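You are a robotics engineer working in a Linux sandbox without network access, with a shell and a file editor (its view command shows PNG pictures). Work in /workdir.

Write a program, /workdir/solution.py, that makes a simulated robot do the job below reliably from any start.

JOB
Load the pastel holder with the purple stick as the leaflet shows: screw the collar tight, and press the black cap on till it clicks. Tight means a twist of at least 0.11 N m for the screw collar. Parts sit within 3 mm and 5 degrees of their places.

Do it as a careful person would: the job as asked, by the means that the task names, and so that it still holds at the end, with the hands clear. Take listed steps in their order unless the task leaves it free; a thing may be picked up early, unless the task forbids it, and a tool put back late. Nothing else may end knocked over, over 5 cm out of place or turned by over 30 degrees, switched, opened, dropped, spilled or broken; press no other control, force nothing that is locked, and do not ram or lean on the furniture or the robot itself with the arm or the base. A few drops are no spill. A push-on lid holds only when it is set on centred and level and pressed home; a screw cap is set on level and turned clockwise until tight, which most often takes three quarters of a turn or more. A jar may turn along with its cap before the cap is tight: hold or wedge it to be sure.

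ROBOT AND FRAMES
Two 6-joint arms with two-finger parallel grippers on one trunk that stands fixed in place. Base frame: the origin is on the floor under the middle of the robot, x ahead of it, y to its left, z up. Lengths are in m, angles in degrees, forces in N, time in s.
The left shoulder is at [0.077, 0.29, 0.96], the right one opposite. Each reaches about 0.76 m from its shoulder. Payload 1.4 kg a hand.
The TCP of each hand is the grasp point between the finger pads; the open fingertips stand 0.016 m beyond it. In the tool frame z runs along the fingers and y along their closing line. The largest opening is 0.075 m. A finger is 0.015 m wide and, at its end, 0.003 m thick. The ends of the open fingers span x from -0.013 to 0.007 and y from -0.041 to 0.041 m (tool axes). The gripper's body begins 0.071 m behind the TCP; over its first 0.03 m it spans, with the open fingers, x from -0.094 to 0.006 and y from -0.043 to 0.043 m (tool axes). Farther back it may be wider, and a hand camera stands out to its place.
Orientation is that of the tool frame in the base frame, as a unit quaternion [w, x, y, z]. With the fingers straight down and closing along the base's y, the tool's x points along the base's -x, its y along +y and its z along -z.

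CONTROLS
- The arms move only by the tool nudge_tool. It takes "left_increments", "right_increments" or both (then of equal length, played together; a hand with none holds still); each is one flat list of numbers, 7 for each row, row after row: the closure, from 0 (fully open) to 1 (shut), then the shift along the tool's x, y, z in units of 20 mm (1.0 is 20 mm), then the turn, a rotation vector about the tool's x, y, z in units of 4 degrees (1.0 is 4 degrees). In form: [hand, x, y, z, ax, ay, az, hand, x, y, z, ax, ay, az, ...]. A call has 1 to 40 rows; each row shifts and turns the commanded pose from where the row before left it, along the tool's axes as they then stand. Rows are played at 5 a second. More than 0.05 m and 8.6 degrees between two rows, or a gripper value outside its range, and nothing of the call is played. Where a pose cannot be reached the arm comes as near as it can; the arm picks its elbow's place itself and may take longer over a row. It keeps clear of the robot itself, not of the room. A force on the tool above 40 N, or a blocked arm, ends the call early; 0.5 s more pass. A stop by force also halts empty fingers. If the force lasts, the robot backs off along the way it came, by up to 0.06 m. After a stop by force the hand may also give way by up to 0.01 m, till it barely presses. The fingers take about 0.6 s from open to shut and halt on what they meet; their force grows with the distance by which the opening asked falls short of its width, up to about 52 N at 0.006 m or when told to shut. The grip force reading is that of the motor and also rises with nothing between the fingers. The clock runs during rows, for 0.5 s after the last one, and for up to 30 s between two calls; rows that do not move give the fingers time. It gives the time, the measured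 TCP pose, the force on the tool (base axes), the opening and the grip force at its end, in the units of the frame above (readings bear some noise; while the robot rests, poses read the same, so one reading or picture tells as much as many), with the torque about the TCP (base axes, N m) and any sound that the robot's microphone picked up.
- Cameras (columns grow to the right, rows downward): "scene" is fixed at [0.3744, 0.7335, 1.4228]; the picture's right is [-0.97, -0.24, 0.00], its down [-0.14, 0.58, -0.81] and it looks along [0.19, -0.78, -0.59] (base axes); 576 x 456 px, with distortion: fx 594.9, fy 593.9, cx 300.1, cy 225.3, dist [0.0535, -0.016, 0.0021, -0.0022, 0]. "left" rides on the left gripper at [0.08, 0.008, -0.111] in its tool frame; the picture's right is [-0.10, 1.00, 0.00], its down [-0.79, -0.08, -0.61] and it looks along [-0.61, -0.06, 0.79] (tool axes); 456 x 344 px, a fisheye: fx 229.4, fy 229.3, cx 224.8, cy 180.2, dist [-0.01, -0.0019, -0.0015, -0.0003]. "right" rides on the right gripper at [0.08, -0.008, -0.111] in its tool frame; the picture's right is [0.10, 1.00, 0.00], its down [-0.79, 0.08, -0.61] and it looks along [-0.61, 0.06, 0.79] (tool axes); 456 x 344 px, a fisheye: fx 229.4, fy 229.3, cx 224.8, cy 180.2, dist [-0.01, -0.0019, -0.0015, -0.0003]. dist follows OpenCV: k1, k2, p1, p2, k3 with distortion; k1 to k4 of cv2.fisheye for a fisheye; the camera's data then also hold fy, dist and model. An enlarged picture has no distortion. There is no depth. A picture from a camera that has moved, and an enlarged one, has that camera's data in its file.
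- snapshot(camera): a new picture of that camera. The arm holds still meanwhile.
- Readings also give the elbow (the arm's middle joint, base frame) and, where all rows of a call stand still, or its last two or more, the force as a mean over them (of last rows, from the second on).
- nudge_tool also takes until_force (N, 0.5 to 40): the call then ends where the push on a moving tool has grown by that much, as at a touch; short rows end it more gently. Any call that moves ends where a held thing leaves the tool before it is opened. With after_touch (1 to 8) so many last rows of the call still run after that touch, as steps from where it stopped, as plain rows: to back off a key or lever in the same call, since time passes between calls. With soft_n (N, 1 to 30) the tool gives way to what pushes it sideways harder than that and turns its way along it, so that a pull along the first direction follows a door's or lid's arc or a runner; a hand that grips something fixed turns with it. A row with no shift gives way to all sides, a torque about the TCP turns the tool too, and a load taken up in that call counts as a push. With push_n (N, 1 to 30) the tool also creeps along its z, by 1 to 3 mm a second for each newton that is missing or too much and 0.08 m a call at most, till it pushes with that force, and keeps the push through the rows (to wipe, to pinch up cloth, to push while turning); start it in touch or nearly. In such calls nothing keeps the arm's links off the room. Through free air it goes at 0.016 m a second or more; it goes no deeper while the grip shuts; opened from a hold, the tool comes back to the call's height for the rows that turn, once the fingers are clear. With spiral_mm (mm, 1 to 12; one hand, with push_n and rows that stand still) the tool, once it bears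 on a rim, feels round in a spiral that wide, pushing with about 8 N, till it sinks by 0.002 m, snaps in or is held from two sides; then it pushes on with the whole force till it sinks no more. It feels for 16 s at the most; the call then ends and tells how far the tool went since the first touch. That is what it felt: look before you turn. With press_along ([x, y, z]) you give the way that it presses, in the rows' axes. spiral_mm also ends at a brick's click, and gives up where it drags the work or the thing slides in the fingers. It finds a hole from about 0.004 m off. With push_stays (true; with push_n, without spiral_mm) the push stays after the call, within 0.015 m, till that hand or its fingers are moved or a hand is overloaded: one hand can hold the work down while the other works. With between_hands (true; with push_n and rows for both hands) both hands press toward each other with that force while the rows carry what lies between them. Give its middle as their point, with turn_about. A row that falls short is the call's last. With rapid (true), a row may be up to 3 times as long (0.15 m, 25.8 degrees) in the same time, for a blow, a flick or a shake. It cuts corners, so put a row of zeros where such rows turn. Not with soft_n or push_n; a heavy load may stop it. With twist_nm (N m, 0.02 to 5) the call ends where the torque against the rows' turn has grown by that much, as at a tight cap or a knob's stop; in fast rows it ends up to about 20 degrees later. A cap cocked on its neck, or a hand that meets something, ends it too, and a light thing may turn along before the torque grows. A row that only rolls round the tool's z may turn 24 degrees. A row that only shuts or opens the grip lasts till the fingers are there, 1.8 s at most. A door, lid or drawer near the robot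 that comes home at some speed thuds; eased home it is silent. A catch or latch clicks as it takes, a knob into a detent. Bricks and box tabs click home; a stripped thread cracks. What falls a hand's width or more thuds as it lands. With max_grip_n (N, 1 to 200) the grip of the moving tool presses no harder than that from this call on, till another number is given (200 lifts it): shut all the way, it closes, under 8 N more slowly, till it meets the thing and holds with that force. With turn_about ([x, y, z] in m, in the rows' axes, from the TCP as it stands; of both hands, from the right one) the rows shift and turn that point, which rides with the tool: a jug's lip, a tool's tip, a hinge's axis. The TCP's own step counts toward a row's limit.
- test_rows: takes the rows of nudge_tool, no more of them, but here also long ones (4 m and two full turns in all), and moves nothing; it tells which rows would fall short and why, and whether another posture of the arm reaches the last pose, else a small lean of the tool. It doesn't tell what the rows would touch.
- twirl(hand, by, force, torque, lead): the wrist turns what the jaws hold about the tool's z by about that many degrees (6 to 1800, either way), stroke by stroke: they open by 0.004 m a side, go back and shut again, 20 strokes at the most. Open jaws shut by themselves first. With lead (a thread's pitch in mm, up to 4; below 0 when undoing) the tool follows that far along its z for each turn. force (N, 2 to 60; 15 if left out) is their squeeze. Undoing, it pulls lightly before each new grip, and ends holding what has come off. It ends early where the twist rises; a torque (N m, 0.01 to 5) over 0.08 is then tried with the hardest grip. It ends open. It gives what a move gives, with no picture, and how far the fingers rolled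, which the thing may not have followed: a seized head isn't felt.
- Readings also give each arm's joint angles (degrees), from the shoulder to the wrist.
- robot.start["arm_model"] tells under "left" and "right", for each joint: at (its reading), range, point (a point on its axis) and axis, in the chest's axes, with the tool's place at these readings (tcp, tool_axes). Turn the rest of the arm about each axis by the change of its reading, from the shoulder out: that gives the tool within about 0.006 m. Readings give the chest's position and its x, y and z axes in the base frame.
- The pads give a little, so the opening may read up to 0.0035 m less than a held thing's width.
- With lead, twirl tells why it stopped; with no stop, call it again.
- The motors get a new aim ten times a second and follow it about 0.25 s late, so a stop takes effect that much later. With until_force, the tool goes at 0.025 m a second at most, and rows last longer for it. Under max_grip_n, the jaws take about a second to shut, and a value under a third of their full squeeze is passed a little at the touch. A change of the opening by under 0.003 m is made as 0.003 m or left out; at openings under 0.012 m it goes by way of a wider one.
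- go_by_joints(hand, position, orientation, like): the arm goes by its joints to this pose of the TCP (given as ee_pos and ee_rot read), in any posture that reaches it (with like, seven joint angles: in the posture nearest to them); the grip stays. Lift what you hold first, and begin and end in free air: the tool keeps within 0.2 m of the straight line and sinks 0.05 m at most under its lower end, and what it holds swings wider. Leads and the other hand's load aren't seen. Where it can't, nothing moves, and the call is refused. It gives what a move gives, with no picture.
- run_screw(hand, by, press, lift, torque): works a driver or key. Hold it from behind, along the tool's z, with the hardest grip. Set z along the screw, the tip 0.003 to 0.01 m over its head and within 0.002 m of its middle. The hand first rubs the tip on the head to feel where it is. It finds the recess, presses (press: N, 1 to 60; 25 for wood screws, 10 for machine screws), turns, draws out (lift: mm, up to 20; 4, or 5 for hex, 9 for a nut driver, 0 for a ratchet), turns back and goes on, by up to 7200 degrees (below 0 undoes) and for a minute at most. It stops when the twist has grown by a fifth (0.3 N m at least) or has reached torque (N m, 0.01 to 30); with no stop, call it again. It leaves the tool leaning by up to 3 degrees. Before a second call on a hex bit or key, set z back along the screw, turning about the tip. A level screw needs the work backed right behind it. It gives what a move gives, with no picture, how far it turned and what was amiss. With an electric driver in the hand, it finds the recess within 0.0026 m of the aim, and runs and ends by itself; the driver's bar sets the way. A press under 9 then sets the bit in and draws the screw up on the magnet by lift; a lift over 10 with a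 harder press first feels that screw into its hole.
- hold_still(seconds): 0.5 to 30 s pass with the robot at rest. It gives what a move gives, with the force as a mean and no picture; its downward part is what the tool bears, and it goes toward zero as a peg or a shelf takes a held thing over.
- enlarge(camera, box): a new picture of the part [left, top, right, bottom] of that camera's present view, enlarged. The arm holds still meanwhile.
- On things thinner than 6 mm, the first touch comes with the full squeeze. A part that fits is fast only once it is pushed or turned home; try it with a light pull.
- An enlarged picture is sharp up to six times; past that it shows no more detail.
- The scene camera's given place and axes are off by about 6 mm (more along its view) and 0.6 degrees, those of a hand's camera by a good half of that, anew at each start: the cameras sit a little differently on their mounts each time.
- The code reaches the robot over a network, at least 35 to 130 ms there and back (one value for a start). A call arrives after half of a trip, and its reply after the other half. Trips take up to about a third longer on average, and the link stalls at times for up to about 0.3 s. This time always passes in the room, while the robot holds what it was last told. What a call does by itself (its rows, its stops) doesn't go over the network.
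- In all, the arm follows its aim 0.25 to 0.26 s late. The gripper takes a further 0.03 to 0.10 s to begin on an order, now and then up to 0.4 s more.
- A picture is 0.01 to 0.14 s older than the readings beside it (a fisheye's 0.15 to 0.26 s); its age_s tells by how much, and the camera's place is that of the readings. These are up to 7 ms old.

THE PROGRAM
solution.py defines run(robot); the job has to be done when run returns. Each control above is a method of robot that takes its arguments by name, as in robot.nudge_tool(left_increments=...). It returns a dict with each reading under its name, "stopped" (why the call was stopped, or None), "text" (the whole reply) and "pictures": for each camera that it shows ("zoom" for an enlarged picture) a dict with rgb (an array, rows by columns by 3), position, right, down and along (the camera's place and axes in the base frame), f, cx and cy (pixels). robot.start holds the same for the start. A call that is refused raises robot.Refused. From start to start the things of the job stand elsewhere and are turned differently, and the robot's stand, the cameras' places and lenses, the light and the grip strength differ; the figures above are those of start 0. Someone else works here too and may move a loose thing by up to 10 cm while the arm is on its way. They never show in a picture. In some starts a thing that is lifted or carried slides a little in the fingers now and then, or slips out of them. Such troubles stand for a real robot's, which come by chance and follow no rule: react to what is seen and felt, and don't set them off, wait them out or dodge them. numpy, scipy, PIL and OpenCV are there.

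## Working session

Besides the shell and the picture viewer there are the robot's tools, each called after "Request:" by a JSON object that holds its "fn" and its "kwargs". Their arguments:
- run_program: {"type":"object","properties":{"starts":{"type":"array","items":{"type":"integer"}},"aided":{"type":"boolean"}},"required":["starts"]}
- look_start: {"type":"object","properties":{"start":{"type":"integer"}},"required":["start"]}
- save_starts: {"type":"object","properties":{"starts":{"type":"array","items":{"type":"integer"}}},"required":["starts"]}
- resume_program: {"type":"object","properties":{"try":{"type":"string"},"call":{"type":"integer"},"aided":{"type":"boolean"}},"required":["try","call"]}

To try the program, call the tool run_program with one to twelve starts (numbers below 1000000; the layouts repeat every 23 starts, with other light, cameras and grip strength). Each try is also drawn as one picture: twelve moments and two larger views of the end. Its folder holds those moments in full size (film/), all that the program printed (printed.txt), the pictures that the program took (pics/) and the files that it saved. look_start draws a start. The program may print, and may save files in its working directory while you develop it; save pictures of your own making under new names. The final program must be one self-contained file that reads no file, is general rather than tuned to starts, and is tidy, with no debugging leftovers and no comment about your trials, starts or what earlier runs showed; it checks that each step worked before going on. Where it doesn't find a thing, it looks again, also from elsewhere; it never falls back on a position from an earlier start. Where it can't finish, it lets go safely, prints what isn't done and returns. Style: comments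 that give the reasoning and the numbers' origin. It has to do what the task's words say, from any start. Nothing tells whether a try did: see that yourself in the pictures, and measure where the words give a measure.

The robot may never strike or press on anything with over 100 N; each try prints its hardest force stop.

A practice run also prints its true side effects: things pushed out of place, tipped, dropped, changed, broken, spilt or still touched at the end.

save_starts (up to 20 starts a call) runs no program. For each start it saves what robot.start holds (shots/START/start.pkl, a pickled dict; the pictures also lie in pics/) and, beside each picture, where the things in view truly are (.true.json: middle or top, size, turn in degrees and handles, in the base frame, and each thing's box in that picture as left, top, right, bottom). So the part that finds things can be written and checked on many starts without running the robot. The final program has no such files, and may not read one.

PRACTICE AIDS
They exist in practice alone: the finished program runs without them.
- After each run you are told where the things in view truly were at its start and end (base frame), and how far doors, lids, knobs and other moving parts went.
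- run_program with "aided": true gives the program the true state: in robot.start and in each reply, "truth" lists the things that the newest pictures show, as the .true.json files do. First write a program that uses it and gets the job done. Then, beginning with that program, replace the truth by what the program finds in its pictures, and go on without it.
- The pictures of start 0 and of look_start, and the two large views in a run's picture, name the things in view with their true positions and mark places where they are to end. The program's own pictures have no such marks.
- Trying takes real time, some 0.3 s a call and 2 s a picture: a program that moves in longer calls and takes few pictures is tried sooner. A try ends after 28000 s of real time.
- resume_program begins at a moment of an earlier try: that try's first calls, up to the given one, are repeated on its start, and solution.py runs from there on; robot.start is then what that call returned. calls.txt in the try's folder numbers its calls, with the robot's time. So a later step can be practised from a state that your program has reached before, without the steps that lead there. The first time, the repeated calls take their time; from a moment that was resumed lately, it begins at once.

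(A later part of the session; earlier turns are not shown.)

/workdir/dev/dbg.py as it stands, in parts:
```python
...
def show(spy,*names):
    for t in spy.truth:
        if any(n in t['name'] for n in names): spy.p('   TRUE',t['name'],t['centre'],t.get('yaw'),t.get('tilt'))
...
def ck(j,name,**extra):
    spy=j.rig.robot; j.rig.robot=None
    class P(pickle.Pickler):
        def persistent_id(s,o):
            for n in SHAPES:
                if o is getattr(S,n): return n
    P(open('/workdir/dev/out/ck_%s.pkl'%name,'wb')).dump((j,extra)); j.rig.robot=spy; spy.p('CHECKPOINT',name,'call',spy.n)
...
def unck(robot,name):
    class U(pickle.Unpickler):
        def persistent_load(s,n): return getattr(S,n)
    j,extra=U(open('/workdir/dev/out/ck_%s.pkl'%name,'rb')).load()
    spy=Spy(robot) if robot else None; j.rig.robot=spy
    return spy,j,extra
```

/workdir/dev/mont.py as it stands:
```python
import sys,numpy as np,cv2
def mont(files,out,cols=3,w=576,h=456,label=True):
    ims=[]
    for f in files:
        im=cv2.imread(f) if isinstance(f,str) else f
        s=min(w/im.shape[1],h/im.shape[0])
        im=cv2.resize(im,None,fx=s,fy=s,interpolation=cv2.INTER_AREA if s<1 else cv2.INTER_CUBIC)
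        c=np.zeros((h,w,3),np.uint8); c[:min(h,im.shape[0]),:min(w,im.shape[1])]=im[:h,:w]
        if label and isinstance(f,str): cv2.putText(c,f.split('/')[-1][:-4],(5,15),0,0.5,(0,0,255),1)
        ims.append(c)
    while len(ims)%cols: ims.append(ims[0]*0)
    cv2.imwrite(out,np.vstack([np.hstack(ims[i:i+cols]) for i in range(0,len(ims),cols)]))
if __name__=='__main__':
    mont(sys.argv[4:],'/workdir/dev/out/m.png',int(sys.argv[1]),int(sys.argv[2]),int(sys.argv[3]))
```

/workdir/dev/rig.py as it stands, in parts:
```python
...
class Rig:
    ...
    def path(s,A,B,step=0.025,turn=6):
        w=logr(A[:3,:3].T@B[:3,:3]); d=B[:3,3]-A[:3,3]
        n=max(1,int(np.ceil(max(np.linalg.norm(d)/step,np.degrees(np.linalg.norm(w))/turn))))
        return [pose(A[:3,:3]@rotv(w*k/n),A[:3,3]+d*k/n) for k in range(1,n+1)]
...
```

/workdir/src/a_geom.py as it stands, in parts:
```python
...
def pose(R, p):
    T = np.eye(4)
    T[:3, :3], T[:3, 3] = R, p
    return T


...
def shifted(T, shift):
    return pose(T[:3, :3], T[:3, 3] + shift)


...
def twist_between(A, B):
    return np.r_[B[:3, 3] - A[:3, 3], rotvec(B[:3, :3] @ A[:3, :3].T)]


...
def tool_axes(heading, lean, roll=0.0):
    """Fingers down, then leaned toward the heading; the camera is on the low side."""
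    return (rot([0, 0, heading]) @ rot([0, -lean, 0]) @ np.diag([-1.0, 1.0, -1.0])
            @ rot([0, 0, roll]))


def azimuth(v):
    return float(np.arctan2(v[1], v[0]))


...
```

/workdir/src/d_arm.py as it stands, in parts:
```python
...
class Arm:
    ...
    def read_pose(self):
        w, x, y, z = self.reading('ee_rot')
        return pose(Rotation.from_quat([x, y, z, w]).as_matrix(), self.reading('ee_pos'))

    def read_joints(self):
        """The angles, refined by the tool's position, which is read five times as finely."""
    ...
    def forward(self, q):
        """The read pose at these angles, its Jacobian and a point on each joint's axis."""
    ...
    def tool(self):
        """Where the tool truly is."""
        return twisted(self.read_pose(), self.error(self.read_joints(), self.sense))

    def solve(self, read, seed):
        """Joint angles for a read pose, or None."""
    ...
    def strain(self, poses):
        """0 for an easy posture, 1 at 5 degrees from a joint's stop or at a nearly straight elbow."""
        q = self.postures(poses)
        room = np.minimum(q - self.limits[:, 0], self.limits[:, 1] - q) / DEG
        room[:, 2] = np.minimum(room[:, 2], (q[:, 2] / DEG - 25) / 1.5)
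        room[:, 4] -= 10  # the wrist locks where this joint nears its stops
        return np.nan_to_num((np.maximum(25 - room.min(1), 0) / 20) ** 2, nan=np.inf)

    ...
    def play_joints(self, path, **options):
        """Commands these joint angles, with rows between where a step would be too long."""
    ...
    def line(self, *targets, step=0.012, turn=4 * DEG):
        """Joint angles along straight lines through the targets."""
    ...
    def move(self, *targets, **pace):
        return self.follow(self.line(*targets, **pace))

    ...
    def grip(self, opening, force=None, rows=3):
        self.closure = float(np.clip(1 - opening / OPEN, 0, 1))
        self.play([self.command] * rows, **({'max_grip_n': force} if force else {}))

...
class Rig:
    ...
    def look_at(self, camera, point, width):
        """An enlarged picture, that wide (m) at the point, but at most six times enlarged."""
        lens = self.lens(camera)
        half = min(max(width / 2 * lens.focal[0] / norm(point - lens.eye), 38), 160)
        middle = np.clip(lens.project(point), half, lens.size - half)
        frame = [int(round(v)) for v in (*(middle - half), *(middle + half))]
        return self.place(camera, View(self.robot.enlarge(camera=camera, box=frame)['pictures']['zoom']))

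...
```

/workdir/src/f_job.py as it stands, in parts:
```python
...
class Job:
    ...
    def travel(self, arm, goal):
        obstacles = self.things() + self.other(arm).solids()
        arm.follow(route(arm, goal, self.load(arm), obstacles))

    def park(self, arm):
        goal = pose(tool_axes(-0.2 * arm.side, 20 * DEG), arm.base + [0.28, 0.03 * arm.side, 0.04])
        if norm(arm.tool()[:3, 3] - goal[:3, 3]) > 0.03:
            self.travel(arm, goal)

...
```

```bash
cd /workdir && ls runs/011_start3 | head -60 && tail -60 runs/011_start3/log.txt && python3 dev/mont.py 4 400 400 runs/011_start3/n01[1-4]_gauge*.jpg
```

```text
calls.txt
film
film.png
log.txt
n001_take0.jpg
n002_gauge0.jpg
n002_gauge1.jpg
n003_gauge0.jpg
n003_gauge1.jpg
n004_gauge0.jpg
n004_gauge1.jpg
n005_gauge0.jpg
n005_gauge1.jpg
n006_gauge0.jpg
n006_gauge1.jpg
n007_take0.jpg
n008_gauge0.jpg
n008_gauge1.jpg
n009_gauge0.jpg
n009_gauge1.jpg
n010_take0.jpg
n011_gauge0.jpg
n011_gauge1.jpg
n012_gauge0.jpg
n012_gauge1.jpg
n013_gauge0.jpg
n013_gauge1.jpg
n014_gauge0.jpg
n014_gauge1.jpg
n015_gauge0.jpg
n015_gauge1.jpg
pics
printed.txt
solution.py
NOTE align [ 0.8 -0.9  3. ] [ 2.6 -1.2  5. ] 32.81463192313714
#107 t179 l [513.6  51.5 921. ] F [ 1.2 -0.6  0.1] M [0.03, 0.02, 0.0] op 33/16  
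#108 t182 l [513.7  50.5 926.9] F [-4.1  2.3 -2.9] M [-0.02, -0.06, -0.01] op 33/17  
#109 t185 l [509.6  53.4 917.1] F [-1.8  1.5 -0.7] M [0.0, -0.02, -0.02] op 33/16  
#110 t188 l [515.1  50.  926.6] F [ 2.2 -0.8  0.3] M [0.01, 0.01, -0.01] op 33/16  
NOTE 13 gauge [25. 65.]
      collar [518.4  46.4 920.1] [-4.7  3.2 99.8] true ([0.518, 0.049, 0.919], 135.0, 10)
      purple stick [514.1  49.5 869.9] [ -0.9   0.2 100. ] true ([0.516, 0.05, 0.867], 70.0, 0)
NOTE align [ 2.7 -1.4  4.5] [ 5.3 -3.6  7.3] 48.3091595160449
#113 t191 l [509.5  53.  918.2] F [ 3.  -1.1  1.4] M [0.03, 0.04, -0.01] op 33/17  
#114 t194 l [509.6  52.4 921.2] F [-2.1  0.3 -1.8] M [0.01, 0.0, -0.01] op 33/16  
#115 t197 l [512.1  52.7 924.8] F [ 1.4 -0.5 -0.2] M [-0.01, 0.03, -0.01] op 33/17  
#116 t199 l [510.9  51.9 923.4] F [-1.7  1.2 -0.7] M [-0.02, 0.01, 0.0] op 33/16  
NOTE 14 gauge [28. 58.]
      collar [515.9  47.4 915.6] [ -1.2  -1.  100. ] true ([0.514, 0.051, 0.916], 135.0, 12)
      purple stick [515.1  49.  867. ] [ -1.6  -1.1 100. ] true ([0.516, 0.05, 0.867], 70.0, 0)
NOTE align [ 0.3 -1.   1.2] [ 1.5 -1.1  5.6] 3.514300483523179
#119 t202 l [510.1  52.9 925.3] F [-2.4  1.9 -0.2] M [0.01, 0.01, -0.02] op 33/17  
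#120 t205 l [506.8  53.3 916. ] F [ 1.  -0.9  0.6] M [-0.03, 0.02, -0.02] op 33/17  
#121 t208 l [509.7  53.1 920.9] F [ 2.4 -1.   1. ] M [0.02, 0.06, -0.02] op 33/16  
#122 t211 l [508.4  53.4 921.2] F [-2.1  1.2 -0.8] M [-0.04, 0.03, 0.0] op 33/17  
NOTE 15 gauge [30. 54.]
      collar [513.5  49.4 913.2] [ -0.2  -1.8 100. ] true ([0.511, 0.052, 0.914], 135.0, 12)
      purple stick [515.1  49.1 866.5] [ -1.2  -0.  100. ] true ([0.517, 0.05, 0.867], 70.0, 0)
NOTE align [-0.8  0.5  0.2] [-1.2  0.6  3.8] 20.607917415902254
CHECKPOINT al_collar call 124
#125 t213 l [511.7  51.9 919.5] F [ 3.8 -2.5  2.8] M [-0.01, -0.03, -0.03] op 33/17  
down 6.857142857142858 [ 3.5 -1.7 -2.7]
   TRUE screw collar [0.515, 0.051, 0.912] 135.0 11
   TRUE holder barrel [0.517, 0.05, 0.8] -90.0 0
#127 t215 l [517.2  49.3 917.9] F [-0.2  0.7  2.7] M [-0.03, -0.09, -0.01] op 33/16  
down 13.714285714285715 [ 9.7 -4.7 -4.2]
   TRUE screw collar [0.52, 0.047, 0.911] 135.0 9
   TRUE holder barrel [0.518, 0.049, 0.801] -90.0 1
#129 t218 l [517.7  48.6 916.1] F [-1.2  1.4  3.4] M [-0.01, -0.13, -0.02] op 32/17  
down 20.571428571428573 [10.7 -5.7 -5. ]
   TRUE screw collar [0.521, 0.047, 0.91] 136.0 4
   TRUE holder barrel [0.518, 0.049, 0.801] -89.0 2
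#131 t221 l [507.1  54.2 891.9] F [-2.3  1.8 -1.1] M [-0.03, -0.06, -0.01] op 32/16  
down 27.42857142857143 [ -0.7   0.9 -29.7]
   TRUE screw collar [0.51, 0.053, 0.885] 136.0 4
   TRUE holder barrel [0.516, 0.05, 0.801] -88.0 0
#133 t222 l [507.9  53.5 889.3] F [ 2.  -1.   0.6] M [-0.01, -0.03, -0.01] op 32/17  
down 34.285714285714285 [ -0.    0.2 -32.3]
   TRUE screw collar [0.511, 0.052, 0.882] 136.0 4
   TRUE holder barrel [0.516, 0.05, 0.801] -88.0 0
#135 t224 l [507.4  53.6 878.3] F [-0.4  0.5 -0.2] M [-0.02, -0.03, -0.02] op 32/17  
down 41.142857142857146 [ -0.3   0.4 -43.4]
   TRUE screw collar [0.511, 0.052, 0.871] 136.0 4
   TRUE holder barrel [0.516, 0.051, 0.801] -87.0 2
#137 t226 l [511.5  51.6 876.2] F [-1.   0.2  0.5] M [-0.06, -0.06, 0.01] op 32/16  
down 48.0 [  4.2  -1.9 -45.4]
   TRUE screw collar [0.515, 0.05, 0.869] 136.0 3
   TRUE holder barrel [0.518, 0.05, 0.801] -87.0 1
#139 t227 l [509.7  52.6 875.9] F [-0.1  0.2  0.3] M [-0.03, -0.05, 0.02] op 46/0  
#140 t230 l [504.3  56.6 923.6] F [ 1.5 -1.1  0. ] M [-0.01, -0.01, -0.02] op 46/0  
   TRUE screw collar [0.517, 0.05, 0.865] 137.0 0
   TRUE holder barrel [0.517, 0.05, 0.8] -85.0 0
   TRUE loading board [0.487, 0.05, 0.76] -90.0 0
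CHECKPOINT collar_on call 141
```

View /workdir/dev/out/m.png

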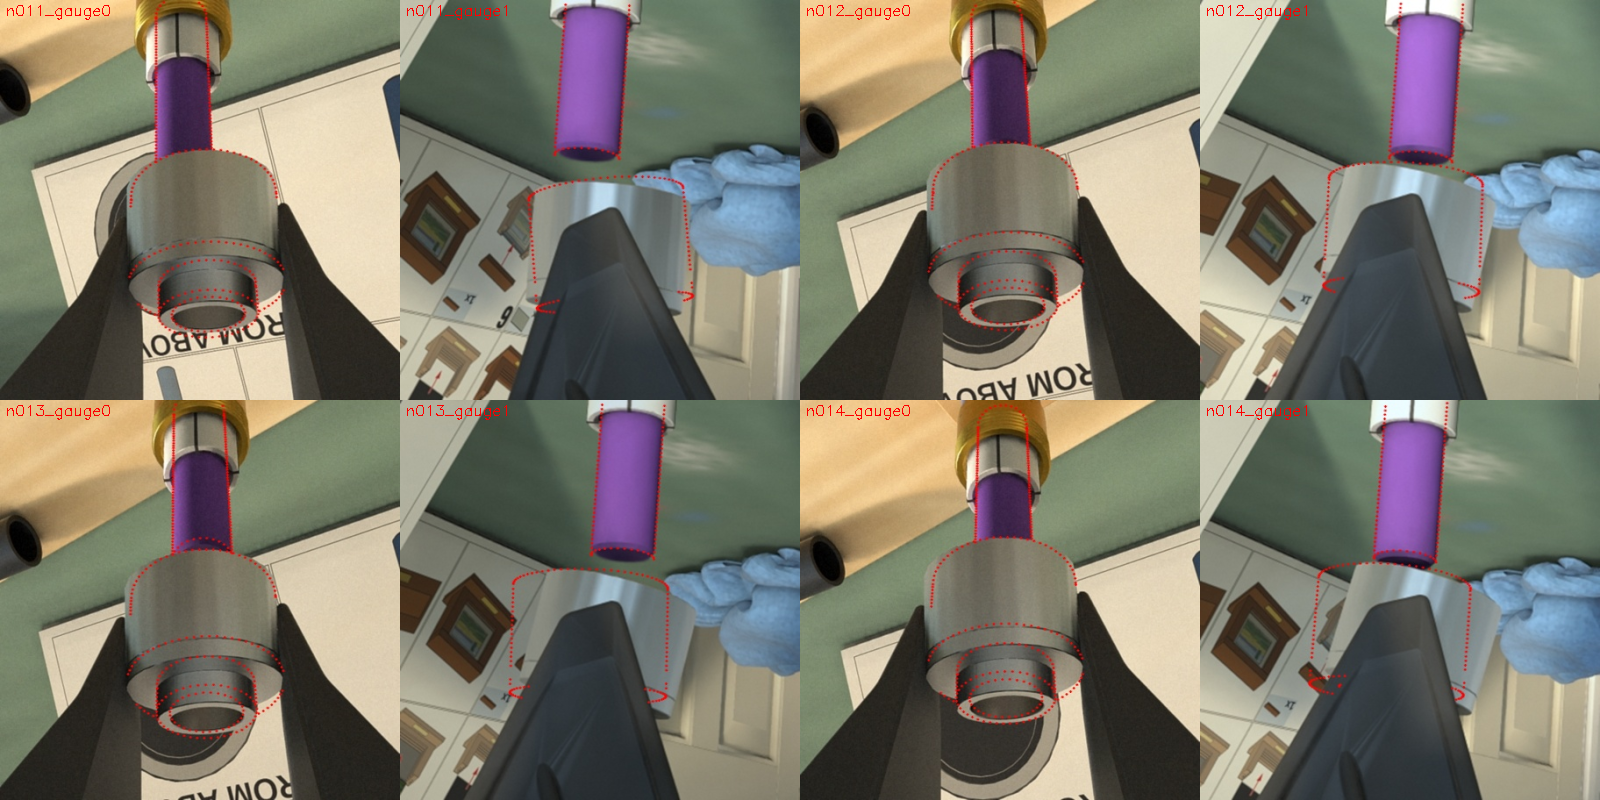

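```bash
cd /workdir && cat > dev/t19.py <<'E'
import sys; sys.path.insert(0,'/workdir/dev')
from dbg import *
spy,j,ex=unck(None,'collar_on')
H=np.radians(np.arange(-180,180,5))
for B in [(.617,.1),(.467,.1),(.517,-.05),(.517,.05),(.517,0),(.567,-.1),(.567,0),(.467,.05)]:
    arm=j.arms['left' if B[1]>=0 else 'right']
    print(B,arm.hand)
    for lean in (0,10,20,30,40,50,60,75):
        P=np.array([pose(tool_axes(h,lean*DEG),[B[0],B[1],0.862])@pose(np.eye(3),-PAD*UP) for h in H])
        s=arm.strain(P); ok=s<1.0
        segs=[];k=0
        while k<len(H):
            if ok[k]:
                a=k
                while k<len(H) and ok[k]: k+=1
                segs.append((int(round(H[a]/DEG)),int(round(H[k-1]/DEG))))
            k+=1
        print('   lean',lean,segs)
E
python3 dev/t19.py; tail -3 runs/011_start3/printed.txt
```

```text
(0.617, 0.1) left
   lean 0 []
   lean 10 []
   lean 20 []
   lean 30 [(-35, -5)]
   lean 40 [(-65, 25)]
   lean 50 [(-75, 35)]
   lean 60 [(-80, 40)]
   lean 75 [(-85, 45)]
(0.467, 0.1) left
   lean 0 [(-140, 90)]
   lean 10 [(-140, 85)]
   lean 20 [(-135, 80)]
   lean 30 [(-125, 75)]
   lean 40 [(-120, 65)]
   lean 50 [(-115, 60)]
   lean 60 [(-110, 55)]
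   lean 75 [(-85, 35)]
(0.517, -0.05) right
   lean 0 [(-85, -85), (145, 145)]
   lean 10 []
   lean 20 [(-35, 95)]
   lean 30 [(-45, 105)]
   lean 40 [(-50, 105)]
   lean 50 [(-50, 105)]
   lean 60 [(-50, 105)]
   lean 75 [(-35, 90)]
(0.517, 0.05) left
   lean 0 [(-145, -145), (85, 85)]
   lean 10 []
   lean 20 [(-95, 35)]
   lean 30 [(-105, 45)]
   lean 40 [(-105, 50)]
   lean 50 [(-105, 50)]
   lean 60 [(-105, 50)]
   lean 75 [(-90, 35)]
(0.517, 0) left
   lean 0 []
   lean 10 []
   lean 20 [(-55, -15)]
   lean 30 [(-90, 25)]
   lean 40 [(-100, 35)]
   lean 50 [(-105, 35)]
   lean 60 [(-105, 40)]
   lean 75 [(-95, 30)]
(0.567, -0.1) right
   lean 0 []
   lean 10 []
   lean 20 [(-5, 45)]
   lean 30 [(-40, 80)]
   lean 40 [(-45, 90)]
   lean 50 [(-50, 90)]
   lean 60 [(-50, 95)]
   lean 75 [(-40, 85)]
(0.567, 0) left
   lean 0 []
   lean 10 []
   lean 20 []
   lean 30 [(-50, -10)]
   lean 40 [(-80, 20)]
   lean 50 [(-90, 25)]
   lean 60 [(-95, 30)]
   lean 75 [(-95, 35)]
(0.467, 0.05) left
   lean 0 [(-145, -85), (25, 85)]
   lean 10 [(-145, 80)]
   lean 20 [(-135, 70)]
   lean 30 [(-125, 60)]
   lean 40 [(-120, 55)]
   lean 50 [(-115, 55)]
   lean 60 [(-110, 50)]
   lean 75 [(-90, 30)]
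```

```bash
cd /workdir && cat > solution.py <<'E'
import sys; sys.path.insert(0,'/workdir/dev')
from dbg import *
import pickle
def run(robot):
    spy,j,ex=unck(robot,'collar_on'); P=spy.p; g=j.rig
    g.reply=dict(g.reply)
    arm=j.arms['left']; rec=[]
    def log():
        q=arm.read_joints(); qc=arm.solve(arm.command,q); J=arm.forward(q)[1]
        r=g.reply; W=np.r_[r.get('left_mean force',r['left_contact_force']),r['left_ft_torque']]
        rec.append((q,qc,W,J)); pickle.dump(rec,open('rec.pkl','wb'))
        P('    dq',(qc-q)/DEG*10,'tau',-J.T@W*10)
    def look():
        g.look_at('scene',C,0.1); show(spy,'collar','barrel','board')
    j.park(j.arms['right'])
    C=np.array([0.517,0.05,0.864])
    def at(h,dz=0,lean=45): return pose(tool_axes(h*DEG,lean*DEG),C+dz*UP)@pose(np.eye(3),-PAD*UP)
    j.parts.pop(COLLAR); 
    arm.closure=1-0.055/OPEN
    arm.move(at(-30,0.04)); log()
    for stroke in range(3):
        arm.move(*[at(h,0.03) for h in np.linspace(azimuth(arm.tool()[:3,2])/DEG,30,12)]); log()
        arm.move(at(30),step=0.006); log()
        P('miss',twist_between(at(30),arm.tool())[:3]*1e3)
        arm.grip(0,20,rows=6); log(); look()
        for a,b in ((30,-10),(-10,-45),(-45,-80)):
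            arm.move(*[at(h,-0.002*(stroke+1)) for h in np.linspace(a,b,10)[1:]]); log()
            P('miss',twist_between(at(b),arm.tool())[:3]*1e3); look()
        arm.grip(0.055); look()
        arm.move(at(-80,0.03)); log()
    ck(j,'scr1')
E

```

```text
(no output)
```

Request:
{"fn": "resume_program", "kwargs": {"try": "011_start3", "call": 141, "aided": true}}

```text
start 3: the program ran to its end; ended at 320 s after 41 calls; force stops 0; side effects: none; picture: runs/012_start3/film.png
truly, at the start (base frame, m): collet middle [0.475, -0.028, 0.762], turned -131.0 degrees; purple pastel stick middle [0.391, 0.175, 0.775], turned 81.0 degrees; screw collar middle [0.483, -0.09, 0.763], turned 124.0 degrees; holder cap middle [0.567, -0.114, 0.762], turned -97.0 degrees; orange pastel stick middle [0.487, 0.125, 0.775], turned -90.0 degrees; holder barrel middle [0.517, 0.05, 0.8], turned -90.0 degrees; loading board middle [0.487, 0.05, 0.76], turned -90.0 degrees; teal pastel stick middle [0.487, 0.225, 0.775], turned -90.0 degrees
truly, at the end (base frame, m): collet middle [0.517, 0.051, 0.851], turned 44.0 degrees; purple pastel stick middle [0.517, 0.05, 0.867], turned -130.0 degrees; screw collar middle [0.517, 0.051, 0.865], turned 165.0 degrees; holder cap middle [0.57, -0.114, 0.762], turned -8.0 degrees; holder barrel middle [0.517, 0.051, 0.8], turned 73.0 degrees; orange pastel stick middle [0.487, 0.125, 0.775], turned -90.0 degrees; loading board middle [0.487, 0.05, 0.76], turned -90.0 degrees; teal pastel stick middle [0.487, 0.225, 0.775], turned -90.0 degrees; holder leaflet middle [0.772, 0.026, 0.873], turned -98.0 degrees; orange duster middle [0.649, -0.489, 0.755], its own corners [[0.668, -0.463, 0.741], [0.679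, -0.547, 0.741], [0.608, -0.441, 0.741], [0.593, -0.378, 0.741]], 35% lying open; red duster middle [0.469, -0.653, 0.754], its own corners [[0.552, -0.592, 0.741], [0.548, -0.706, 0.741], [0.478, -0.767, 0.741], [0.348, -0.623, 0.741]], 42% lying open
```

```bash
cd /workdir && cat runs/012_start3/log.txt | grep -v board
```

```text
#1 t233 r [ 345.8 -332.1  963.6] F [-2.2 -1.1 -0.2] M [0.0, -0.06, 0.04] op 75/0  
#2 t236 l [512.   54.9 906.4] F [ 1.3 -1.  -0.2] M [-0.02, 0.05, 0.0] op 55/0  
    dq [ 0.6 -3.2 -0.4 -7.   3.7 -2.1] tau [-1.3 -0.5  3.5  2.6  0.6 -0.4]
#3 t242 l [514.   49.6 898.8] F [-1.7  1.  -1.1] M [-0.01, -0.01, -0.01] op 55/0  
    dq [ 1.8  6.7 -7.5  5.9  6.4  5.2] tau [ 0.2 -6.5 -8.3 -4.9  0.6  0.8]
#4 t244 l [512.5  50.5 867.3] F [-0.9 -0.4 -0.2] M [-0.01, 0.0, -0.02] op 55/0  
    dq [ 1.9  4.9 -6.2  0.7  5.5  0.9] tau [-4.3 -1.4 -1.9 -1.1  1.5  0.1]
miss [-1.5  1.5  0.3]
#5 t247 l [512.7  50.2 867.5] F [-0.7  0.8 -0.2] M [-0.03, 0.0, 0.0] op 33/16  
    dq [ 1.6  4.9 -6.2  1.6  5.1  1.5] tau [ 1.8 -1.7 -3.3 -2.3 -0.2  0.3]
   TRUE screw collar [0.516, 0.052, 0.865] 136.0 1
   TRUE holder barrel [0.517, 0.051, 0.801] -85.0 1
#7 t252 l [514.8  52.4 869.2] F [-1.   0.2  0.6] M [0.03, 0.01, 0.02] op 33/16  
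    dq [-1.   2.5 -2.6  2.5 -4.4  0. ] tau [-1.4  1.9 -1.1 -1.4  0.   0.1]
miss [-0.1  0.4 -0.8]
   TRUE screw collar [0.518, 0.051, 0.865] 97.0 1
   TRUE holder barrel [0.517, 0.05, 0.801] -125.0 1
#9 t256 l [514.8  55.3 871. ] F [-1.3 -0.1 -1. ] M [-0.05, -0.06, -0.01] op 33/16  
    dq [ 0.4  3.9 -4.9  6.4  0.9 -2.8] tau [-3.7 -5.2 -6.4 -2.9  1.3 -0.3]
miss [-0.  -0.1 -0.3]
   TRUE screw collar [0.518, 0.05, 0.865] 61.0 1
   TRUE holder barrel [0.517, 0.051, 0.801] -145.0 1
#11 t259 l [516.5  57.2 873.4] F [ 0.4 -0.1 -0.1] M [-0.04, -0.01, 0.01] op 33/16  
    dq [-0.4  3.8 -3.2  5.3  1.9 -5.2] tau [ 0.6  0.1  1.1  1.  -0.   0.1]
miss [ 0.  -1.1  0.5]
   TRUE screw collar [0.518, 0.05, 0.865] 26.0 1
   TRUE holder barrel [0.517, 0.05, 0.801] 180.0 1
#13 t260 l [515.4  57.7 872.6] F [-0.8 -0.2  0. ] M [-0.03, 0.01, 0.02] op 55/0  
   TRUE screw collar [0.517, 0.051, 0.865] 26.0 0
   TRUE holder barrel [0.517, 0.051, 0.8] 180.0 0
#15 t262 l [515.5  58.4 901.7] F [-2.2  0.3 -0.9] M [-0.01, -0.01, 0.03] op 55/0  
    dq [-0.2  0.8 -6.   3.4  3.9  2. ] tau [-3.6 -5.5 -8.5 -5.1  0.7 -1.1]
#16 t270 l [512.4  50.4 898. ] F [-2.9  2.7 -0.5] M [0.01, 0.03, -0.06] op 55/0  
    dq [  0.8   7.9 -11.3   4.9   4.1   3.4] tau [  4.4  -5.2 -11.9  -9.3  -1.    2.3]
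#17 t273 l [512.4  50.4 868.6] F [-1.8  1.8 -0.4] M [-0.03, 0.0, -0.01] op 55/0  
    dq [ 1.1  6.8 -7.5  2.1  3.9  4.4] tau [ 3.6 -4.1 -8.1 -5.6 -0.7  1. ]
miss [-1.6  1.4  1.6]
#18 t276 l [512.7  50.1 868.7] F [-1.1  0.9  0.1] M [-0.02, -0.03, -0.02] op 33/16  
    dq [ 1.2  6.7 -7.2  2.6  4.3  3.9] tau [ 1.1 -0.6 -3.4 -2.8 -0.4  0.5]
   TRUE screw collar [0.517, 0.052, 0.865] 26.0 1
   TRUE holder barrel [0.517, 0.051, 0.801] 179.0 1
#20 t281 l [516.   52.2 870.2] F [ 0.1 -0.1  0.9] M [0.07, 0.05, 0.04] op 33/16  
    dq [-1.5  4.3  0.2  0.7 -7.5 -0.5] tau [ 0.2  3.8  2.9  0.7 -0.6  0.1]
miss [1.1 0.2 0.2]
   TRUE screw collar [0.519, 0.051, 0.865] -13.0 1
   TRUE holder barrel [0.518, 0.051, 0.801] 162.0 1
#22 t284 l [515.8  54.4 872.2] F [-0.1  0.5 -0.2] M [-0.03, -0.01, 0.03] op 33/17  
    dq [-1.   7.  -4.5  7.6 -2.2 -3. ] tau [ 2.3 -1.  -1.4 -0.6 -0.7 -0.2]
miss [ 0.9 -1.   0.9]
   TRUE screw collar [0.519, 0.049, 0.865] -49.0 2
   TRUE holder barrel [0.518, 0.05, 0.801] 146.0 2
#24 t287 l [516.   55.8 874.4] F [-3.8  1.   0. ] M [-0.05, -0.04, 0.04] op 33/16  
    dq [-2.2  8.9 -5.8  6.8  1.6 -2.5] tau [ -4.3  -2.8 -10.6  -7.7   2.1  -1.6]
miss [-0.5 -2.5  1.4]
   TRUE screw collar [0.518, 0.048, 0.865] -84.0 1
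   TRUE holder barrel [0.518, 0.049, 0.801] 119.0 1
#26 t289 l [516.2  56.  874.4] F [-1.5  0.1 -0.1] M [-0.02, -0.02, 0.0] op 55/0  
   TRUE screw collar [0.517, 0.051, 0.865] -84.0 0
   TRUE holder barrel [0.517, 0.051, 0.8] 119.0 0
#28 t291 l [516.6  57.9 901.1] F [ 1.7 -0.6  0.3] M [-0.01, -0.02, 0.01] op 55/0  
    dq [-0.4 -2.6 -1.7  2.3  4.1  3.3] tau [ 1.5  2.8  5.9  4.2 -0.4  0.8]
#29 t299 l [511.7  49.9 898. ] F [-2.1  2.6  0. ] M [-0.02, 0.01, -0.01] op 55/0  
    dq [  0.2  10.1 -14.8   7.5   5.5   4.8] tau [ 6.4 -2.  -8.2 -7.1 -1.8  1.4]
#30 t301 l [512.2  50.  867.4] F [-0.7  0.5  0.7] M [-0.04, -0.01, -0.01] op 55/0  
    dq [ 0.5  4.4 -5.8  0.3  2.7 -0.1] tau [ 0.4  3.   0.1 -1.2 -0.4  0.1]
miss [-1.8  1.   0.4]
#31 t304 l [512.6  49.8 867.6] F [-0.2  0.2 -0. ] M [0.04, -0.02, 0.02] op 33/16  
    dq [ 0.8  4.6 -5.8  1.4  3.4  0. ] tau [ 0.6 -0.6 -1.  -0.8 -0.6  0.1]
   TRUE screw collar [0.517, 0.052, 0.865] -85.0 1
   TRUE holder barrel [0.517, 0.051, 0.801] 119.0 1
#33 t309 l [515.3  52.7 869.2] F [-0.2 -0.1  1.7] M [0.14, 0.06, 0.03] op 33/17  
    dq [-1.4  7.  -2.4  1.3 -7.8 -0.3] tau [-0.6  7.1  4.5  0.8 -0.9  0.6]
miss [ 0.4  0.7 -0.8]
   TRUE screw collar [0.519, 0.051, 0.865] -123.0 1
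   TRUE holder barrel [0.518, 0.051, 0.801] 101.0 1
#35 t313 l [515.7  54.3 871.4] F [-1.  -0.6  0.2] M [-0.01, -0.06, 0.01] op 33/16  
    dq [-0.5  8.6 -5.1  8.2 -0.7 -4.7] tau [-5.1  1.  -0.8 -0.5  1.6 -0.3]
miss [ 0.8 -1.1  0.1]
   TRUE screw collar [0.52, 0.05, 0.865] -158.0 2
   TRUE holder barrel [0.518, 0.05, 0.801] 89.0 2
#37 t316 l [516.2  55.7 873.2] F [-2.3  0.2  0.2] M [-0.03, -0.02, 0.05] op 33/16  
    dq [-1.7 10.7 -8.4 10.3  3.3 -1.7] tau [-4.2 -0.7 -5.5 -4.2  1.8 -1.2]
miss [-0.3 -2.6  0.2]
   TRUE screw collar [0.518, 0.048, 0.865] 166.0 2
   TRUE holder barrel [0.518, 0.049, 0.801] 74.0 2
#39 t318 l [515.4  56.1 873. ] F [-1.1  0.  -0. ] M [-0.02, -0.03, 0.03] op 55/0  
   TRUE screw collar [0.517, 0.051, 0.865] 165.0 0
   TRUE holder barrel [0.517, 0.051, 0.8] 73.0 0
#41 t320 l [515.2  57.6 901.4] F [-0.9  0.6 -0.4] M [0.01, -0.02, -0.02] op 55/0  
    dq [-1.5  0.9 -6.7  4.6  2.6  1.4] tau [ 0.3 -2.4 -3.9 -2.3 -0.4 -0. ]
CHECKPOINT scr1 call 41
```

```bash
cd /workdir && cat > solution.py <<'E'
import sys; sys.path.insert(0,'/workdir/dev')
from dbg import *
import pickle
def run(robot):
    spy,j,ex=unck(robot,'collar_on'); P=spy.p; g=j.rig
    arm=j.arms['right']; rec=[]
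    def log():
        q=arm.read_joints(); qc=arm.solve(arm.command,q); J=arm.forward(q)[1]
        r=g.reply; W=np.r_[r['right_contact_force'],r['right_ft_torque']]
        rec.append((q,qc,W,J)); pickle.dump(rec,open('rec.pkl','wb'))
        P('    dq',(qc-q)/DEG*10,'tau',-J.T@W*10)
    j.park(j.arms['left'])
    arm.closure=1.0
    T=pose(tool_axes(0,40*DEG),[0.52,-0.28,0.80])
    j.travel(arm,T); P(g.reply['text'])
    T=shifted(T,-0.048*UP); arm.move(T,step=0.005); log()
    K=np.array([80,80,80,40,10,10.])
    q0=arm.read_joints(); J=arm.forward(q0)[1]; tip=0.016*arm.read_pose()[:3,2]
    def push(F,M=(0,0,0)):
        F=np.array(F,float); W=np.r_[F,np.cross(tip,F)+M]
        q=arm.read_joints(); qc=arm.solve(arm.command,q); J=arm.forward(q)[1]
        goal=q+J.T@W/K
        arm.play_joints(list(np.linspace(qc,goal,6)[1:])+[goal]*4); P('PUSH',F,M); log()
    for f in (3,6,10,15,20,25,15): push([0,0,-f])
    push([5,0,-15]); push([-5,0,-15]); push([0,5,-15]); push([0,-5,-15]); push([0,0,-15],(0,0,0.3)); push([0,0,-15],(0,0,-0.3))
    push([0,0,-8]); push([0,0,0])
    arm.move(shifted(T,0.05*UP))
E

```

```text
(no output)
```

Request:
{"fn": "resume_program", "kwargs": {"try": "011_start3", "call": 141, "aided": true}}

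```text
start 3: the program ran to its end; ended at 279 s after 19 calls; force stops 0; side effects: none; picture: runs/013_start3/film.png
truly, at the start (base frame, m): collet middle [0.475, -0.028, 0.762], turned -131.0 degrees; purple pastel stick middle [0.391, 0.175, 0.775], turned 81.0 degrees; screw collar middle [0.483, -0.09, 0.763], turned 124.0 degrees; holder cap middle [0.567, -0.114, 0.762], turned -97.0 degrees; orange pastel stick middle [0.487, 0.125, 0.775], turned -90.0 degrees; holder barrel middle [0.517, 0.05, 0.8], turned -90.0 degrees; loading board middle [0.487, 0.05, 0.76], turned -90.0 degrees; teal pastel stick middle [0.487, 0.225, 0.775], turned -90.0 degrees
truly, at the end (base frame, m): purple pastel stick middle [0.517, 0.05, 0.867], turned 72.0 degrees; screw collar middle [0.517, 0.05, 0.865], turned 137.0 degrees; holder cap middle [0.57, -0.114, 0.762], turned -8.0 degrees; orange duster middle [0.649, -0.489, 0.755], its own corners [[0.668, -0.463, 0.741], [0.679, -0.547, 0.741], [0.608, -0.441, 0.741], [0.593, -0.378, 0.741]], 35% lying open; teal pastel stick middle [0.487, 0.225, 0.775], turned -90.0 degrees; orange pastel stick middle [0.487, 0.125, 0.775], turned -90.0 degrees; holder barrel middle [0.517, 0.05, 0.8], turned -85.0 degrees; loading board middle [0.487, 0.05, 0.76], turned -90.0 degrees; red duster middle [0.469, -0.653, 0.754], its own corners [[0.552, -0.592, 0.741], [0.548, -0.706, 0.741], [0.478, -0.767, 0.741], [0.348, -0.623, 0.741]], 42% lying open; holder leaflet middle [0.772, 0.026, 0.873], turned -98.0 degrees
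```

```bash
cd /workdir && cat $(ls -d runs/* | tail -1)/log.txt
```

```text
#1 t234 l [341.4 329.1 958.6] F [-1.7 -0.7  0.4] M [0.02, 0.05, 0.02] op 46/0  
#2 t238 r [ 520.9 -283.1  802.9] F [ 0.1 -0.4 -0.8] M [0.0, 0.04, -0.01] op 30/0  
t: 237.7
left_ee_pos: [0.3415, 0.3291, 0.9587]
left_ee_rot: [0.169, 0.083, 0.981, -0.038]
left_contact_force: [-1.8, 0.1, -0.2]
left_ft_torque: [0.04, 0.0, -0.05]
left_opening: 0.0456
left_grasp_force: 0.1
left_joint angles: [-8.4, -5.0, 0.0, 114.0, 52.9, 81.3, -16.7]
left_elbow: [0.0569, 0.3001, 1.2231]
right_ee_pos: [0.5209, -0.2831, 0.8029]
right_ee_rot: [0.35, 0.004, 0.937, -0.011]
right_contact_force: [0.1, -0.4, -0.8]
right_ft_torque: [0.0, 0.04, -0.01]
right_opening: 0.0302
right_grasp_force: 0.1
right_joint angles: [3.1, 30.6, 0.0, 116.8, -8.4, 93.4, 2.4]
right_elbow: [0.214, -0.2918, 1.187]
right joints allow a turn about the tool's z of: [120.0, -120.0]
chest position: [-0.0, -0.0, 0.96]
chest axes: [[1.0, 0.0, 0.0], [0.0, 1.0, 0.0], [0.0, 0.0, 1.0]]
#3 t241 r [ 521.1 -284.7  761. ] F [-2.8 -0.7  3.7] M [-0.01, 0.0, 0.04] op 0/0  
    dq [  0.7  10.8  -3.4 -16.3   3.1   1. ] tau [ 2.4 10.7 -1.2 -1.3 -1.1  0.7]
#4 t243 r [ 520.8 -285.2  760.7] F [-0.3  0.6  3.2] M [-0.05, 0.01, -0.01] op 0/0  
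PUSH [ 0.  0. -3.] (0, 0, 0)
    dq [1.  9.6 6.3 4.9 0.1 0.8] tau [-1.2 13.4 10.8  4.9 -0.1  0.1]
#5 t246 r [ 520.2 -284.9  759.8] F [-2.   0.3  7.1] M [-0.01, -0.01, -0.02] op 0/0  
PUSH [ 0.  0. -6.] (0, 0, 0)
    dq [-0.  18.8 10.4 14.5 -1.5 -0.4] tau [-0.1 22.8  8.   3.  -0.5 -0. ]
#6 t248 r [ 519.7 -285.   758.5] F [-3.   0.3 12.5] M [-0.03, 0.06, 0.0] op 0/0  
PUSH [  0.   0. -10.] (0, 0, 0)
    dq [ 0.4 31.1 15.6 29.2 -3.1  0.5] tau [-1.8 48.9 23.7  9.8 -0.4  0.2]
#7 t250 r [ 518.8 -284.9  757.4] F [-5.1  0.4 18.3] M [-0.02, 0.06, -0.04] op 0/0  
PUSH [  0.   0. -15.] (0, 0, 0)
    dq [ 0.1 48.1 21.2 46.4 -5.   0.6] tau [-1.2 68.2 30.4 13.  -0.9 -0.1]
#8 t253 r [ 517.7 -284.2  756. ] F [-7.7  0.3 24.1] M [-0.05, 0.1, -0.01] op 0/0  
PUSH [  0.   0. -20.] (0, 0, 0)
    dq [-0.4 63.9 26.6 66.4 -6.2  0.3] tau [-2.5 89.1 34.3 15.3 -0.9  0.3]
#9 t255 r [ 514.1 -284.1  751.4] F [-9.4  0.2 28.3] M [-0.02, 0.02, -0.04] op 0/0  
PUSH [  0.   0. -25.] (0, 0, 0)
    dq [-0.1 75.9 28.8 91.1 -8.   0.7] tau [  0.2 102.9  36.3  19.1  -2.    0.2]
#10 t258 r [ 517.  -284.3  756.8] F [-7.7  0.  20.6] M [-0.05, 0.07, -0.05] op 0/0  
PUSH [  0.   0. -15.] (0, 0, 0)
    dq [-0.1 53.8 19.4 56.4 -6.7  0.4] tau [-5.2 77.2 28.5 15.8  0.1 -0.3]
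#11 t260 r [ 517.5 -284.9  758.2] F [-6.5  0.2 16.4] M [-0.02, 0.11, 0.0] op 0/0  
PUSH [  5.   0. -15.] (0, 0, 0)
    dq [ 0.  41.8  9.6 30.9 -4.5  0.8] tau [ 2.  54.6 12.3  7.7 -1.9  0.6]
#12 t262 r [ 514.5 -284.5  755.7] F [-3.3  0.6 16. ] M [-0.01, -0.02, -0.05] op 0/0  
PUSH [ -5.   0. -15.] (0, 0, 0)
    dq [ 0.8 51.8 22.4 94.3 -3.4 -0.3] tau [-1.4 67.4 32.4 19.7 -0.6 -0.4]
#13 t265 r [ 515.5 -280.1  757.4] F [-3.3 -3.6 14.5] M [-0.12, 0.01, -0.08] op 0/0  
PUSH [  0.   5. -15.] (0, 0, 0)
    dq [ 13.   46.3  19.4  61.7 -52.1  11.7] tau [13.2 54.9 22.3 15.  -6.5  1.7]
#14 t267 r [ 514.9 -287.4  756.9] F [-4.9  3.2 15.2] M [0.05, 0.04, 0.02] op 0/0  
PUSH [  0.  -5. -15.] (0, 0, 0)
    dq [-10.5  44.8  18.3  66.9  41.1 -10.6] tau [-16.7  60.6  25.1  17.7   5.6  -1.7]
#15 t269 r [ 514.4 -284.6  757.1] F [-2.5  0.4 12.6] M [0.01, -0.01, -0.07] op 0/0  
PUSH [  0.   0. -15.] (0, 0, 0.3)
    dq [  0.7  43.9  17.7  68.9 -10.5  -2.7] tau [-2.1 47.8 20.4 15.2 -0.  -0.7]
#16 t272 r [ 513.7 -285.8  757.1] F [-2.   0.7 12.1] M [-0.01, 0.01, 0.02] op 0/0  
PUSH [  0.   0. -15.] (0, 0, -0.3)
    dq [-1.4 42.4 17.  72.3  7.3  6.8] tau [-0.8 51.7 28.4 19.3 -0.2  0.1]
#17 t274 r [ 514.5 -285.6  758.7] F [-0.   0.6  5.9] M [-0.02, 0.03, -0.04] op 0/0  
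PUSH [ 0.  0. -8.] (0, 0, 0)
    dq [ 0.2 25.6 12.2 31.9 -0.7  1. ] tau [-3.3 23.1 12.2  8.5  0.7 -0.4]
#18 t277 r [ 515.5 -285.9  760.5] F [-0.5  0.6  1.7] M [-0.01, 0.04, -0.05] op 0/0  
PUSH [0. 0. 0.] (0, 0, 0)
    dq [ 0.4  2.   0.   0.9 -0.1  0.2] tau [-1.7  9.4  6.5  3.8  0.3 -0.4]
#19 t279 r [ 528.5 -282.   811. ] F [ 0.3 -0.6  0.1] M [0.04, -0.05, 0.04] op 0/0  
```

```bash
cd /workdir && cat > dev/scr.py <<'E'
from dbg import *
K=np.array([80,80,80,10,10,10.])
def loaded(arm,path,wrench,point,ramp=(1,1),settle=True,**opt):
    """follow path with a wrench (base axes or callable of k) exerted at the tool point"""
    path=np.array([arm.read_joints(),*path])
    ahead=np.minimum(np.arange(len(path)-1)+4,len(path)-1)
    travel=path[ahead]-path[np.maximum(ahead-4,0)]
    ways=np.where(np.abs(travel)>0.1*DEG,np.sign(travel),0)
    for way in ways: arm.sense=np.where(way,way,arm.sense)
    cmd=[]
    for k,(q,way) in enumerate(zip(path[1:],ways)):
        T,J,_=arm.forward(q); W=np.array(wrench(T) if callable(wrench) else wrench,float); r=T[:3,:3]@point
        W=np.r_[W[:3],W[3:]+np.cross(r,W[:3])]*np.interp(k,[0,max(len(ways)-1,1)],ramp)
        cmd.append(q+way*arm.drag+J.T@W/K)
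    if settle: cmd+=[cmd[-1]]*2
    return arm.play_joints(cmd,**opt)
E
cat > solution.py <<'E'
import sys; sys.path.insert(0,'/workdir/dev')
from scr import *
def run(robot):
    spy,j,ex=unck(robot,'collar_on'); P=spy.p; g=j.rig
    arm=j.arms['left']
    def look():
        g.look_at('scene',C,0.1); P('    ',*['%s %s y%s t%s |'%(t['name'].split()[-1],t['centre'],t['yaw'],t['tilt']) for t in spy.truth if t['name'] in('screw collar','holder barrel','loading board')])
    j.park(j.arms['right'])
    C=np.array([0.517,0.05,0.864]); pt=np.array([0,0,PAD])
    def at(h,dz=0,lean=45): return pose(tool_axes(h*DEG,lean*DEG),C+dz*UP)@pose(np.eye(3),-PAD*UP)
    j.parts.pop(COLLAR); 
    arm.closure=1-0.055/OPEN
    arm.move(at(-30,0.04)); 
    for stroke in range(6):
        arm.move(*[at(h,0.012) for h in np.linspace(azimuth(arm.tool()[:3,2])/DEG,30,12)],turn=7*DEG)
        arm.move(at(30),step=0.004)
        P('miss',twist_between(at(30),arm.tool())[:3]*1e3)
        arm.grip(0,200,rows=4); look()
        W=[0,0,-12,0,0,0]
        loaded(arm,[arm.read_joints()]*4,W,pt,(0.25,1)); look()
        for a,b in ((30,-25),(-25,-80)):
            loaded(arm,arm.line(*[at(h,-0.003) for h in np.linspace(a,b,15)[1:]]),W,pt)
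            P('miss',twist_between(at(b),arm.tool())*[1e3,1e3,1e3,57,57,57]); look()
        loaded(arm,[arm.read_joints()]*4,W,pt,(0.75,0))
        arm.grip(0.055); look()
        ck(j,'scr%d'%stroke)
    arm.move(at(-80,0.04))
E

```

```text
(no output)
```

Request:
{"fn": "resume_program", "kwargs": {"try": "011_start3", "call": 141, "aided": true}}

```text
start 3: the program ran to its end; ended at 371 s after 81 calls; force stops 0; side effects: none; picture: runs/014_start3/film.png
truly, at the start (base frame, m): collet middle [0.475, -0.028, 0.762], turned -131.0 degrees; purple pastel stick middle [0.391, 0.175, 0.775], turned 81.0 degrees; screw collar middle [0.483, -0.09, 0.763], turned 124.0 degrees; holder cap middle [0.567, -0.114, 0.762], turned -97.0 degrees; orange pastel stick middle [0.487, 0.125, 0.775], turned -90.0 degrees; holder barrel middle [0.517, 0.05, 0.8], turned -90.0 degrees; loading board middle [0.487, 0.05, 0.76], turned -90.0 degrees; teal pastel stick middle [0.487, 0.225, 0.775], turned -90.0 degrees
truly, at the end (base frame, m): purple pastel stick middle [0.517, 0.051, 0.867], turned 39.0 degrees; screw collar middle [0.517, 0.05, 0.862], turned -164.0 degrees; holder cap middle [0.57, -0.114, 0.762], turned -8.0 degrees; holder barrel middle [0.517, 0.05, 0.8], turned -115.0 degrees; orange pastel stick middle [0.487, 0.125, 0.775], turned -90.0 degrees; loading board middle [0.487, 0.05, 0.76], turned -90.0 degrees; teal pastel stick middle [0.487, 0.225, 0.775], turned -90.0 degrees; holder leaflet middle [0.772, 0.026, 0.873], turned -98.0 degrees; orange duster middle [0.649, -0.489, 0.755], its own corners [[0.668, -0.463, 0.741], [0.679, -0.547, 0.741], [0.608, -0.441, 0.741], [0.593, -0.378, 0.741]], 35%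 lying open; red duster middle [0.469, -0.653, 0.754], its own corners [[0.552, -0.592, 0.741], [0.548, -0.706, 0.741], [0.478, -0.767, 0.741], [0.348, -0.623, 0.741]], 42% lying open
```

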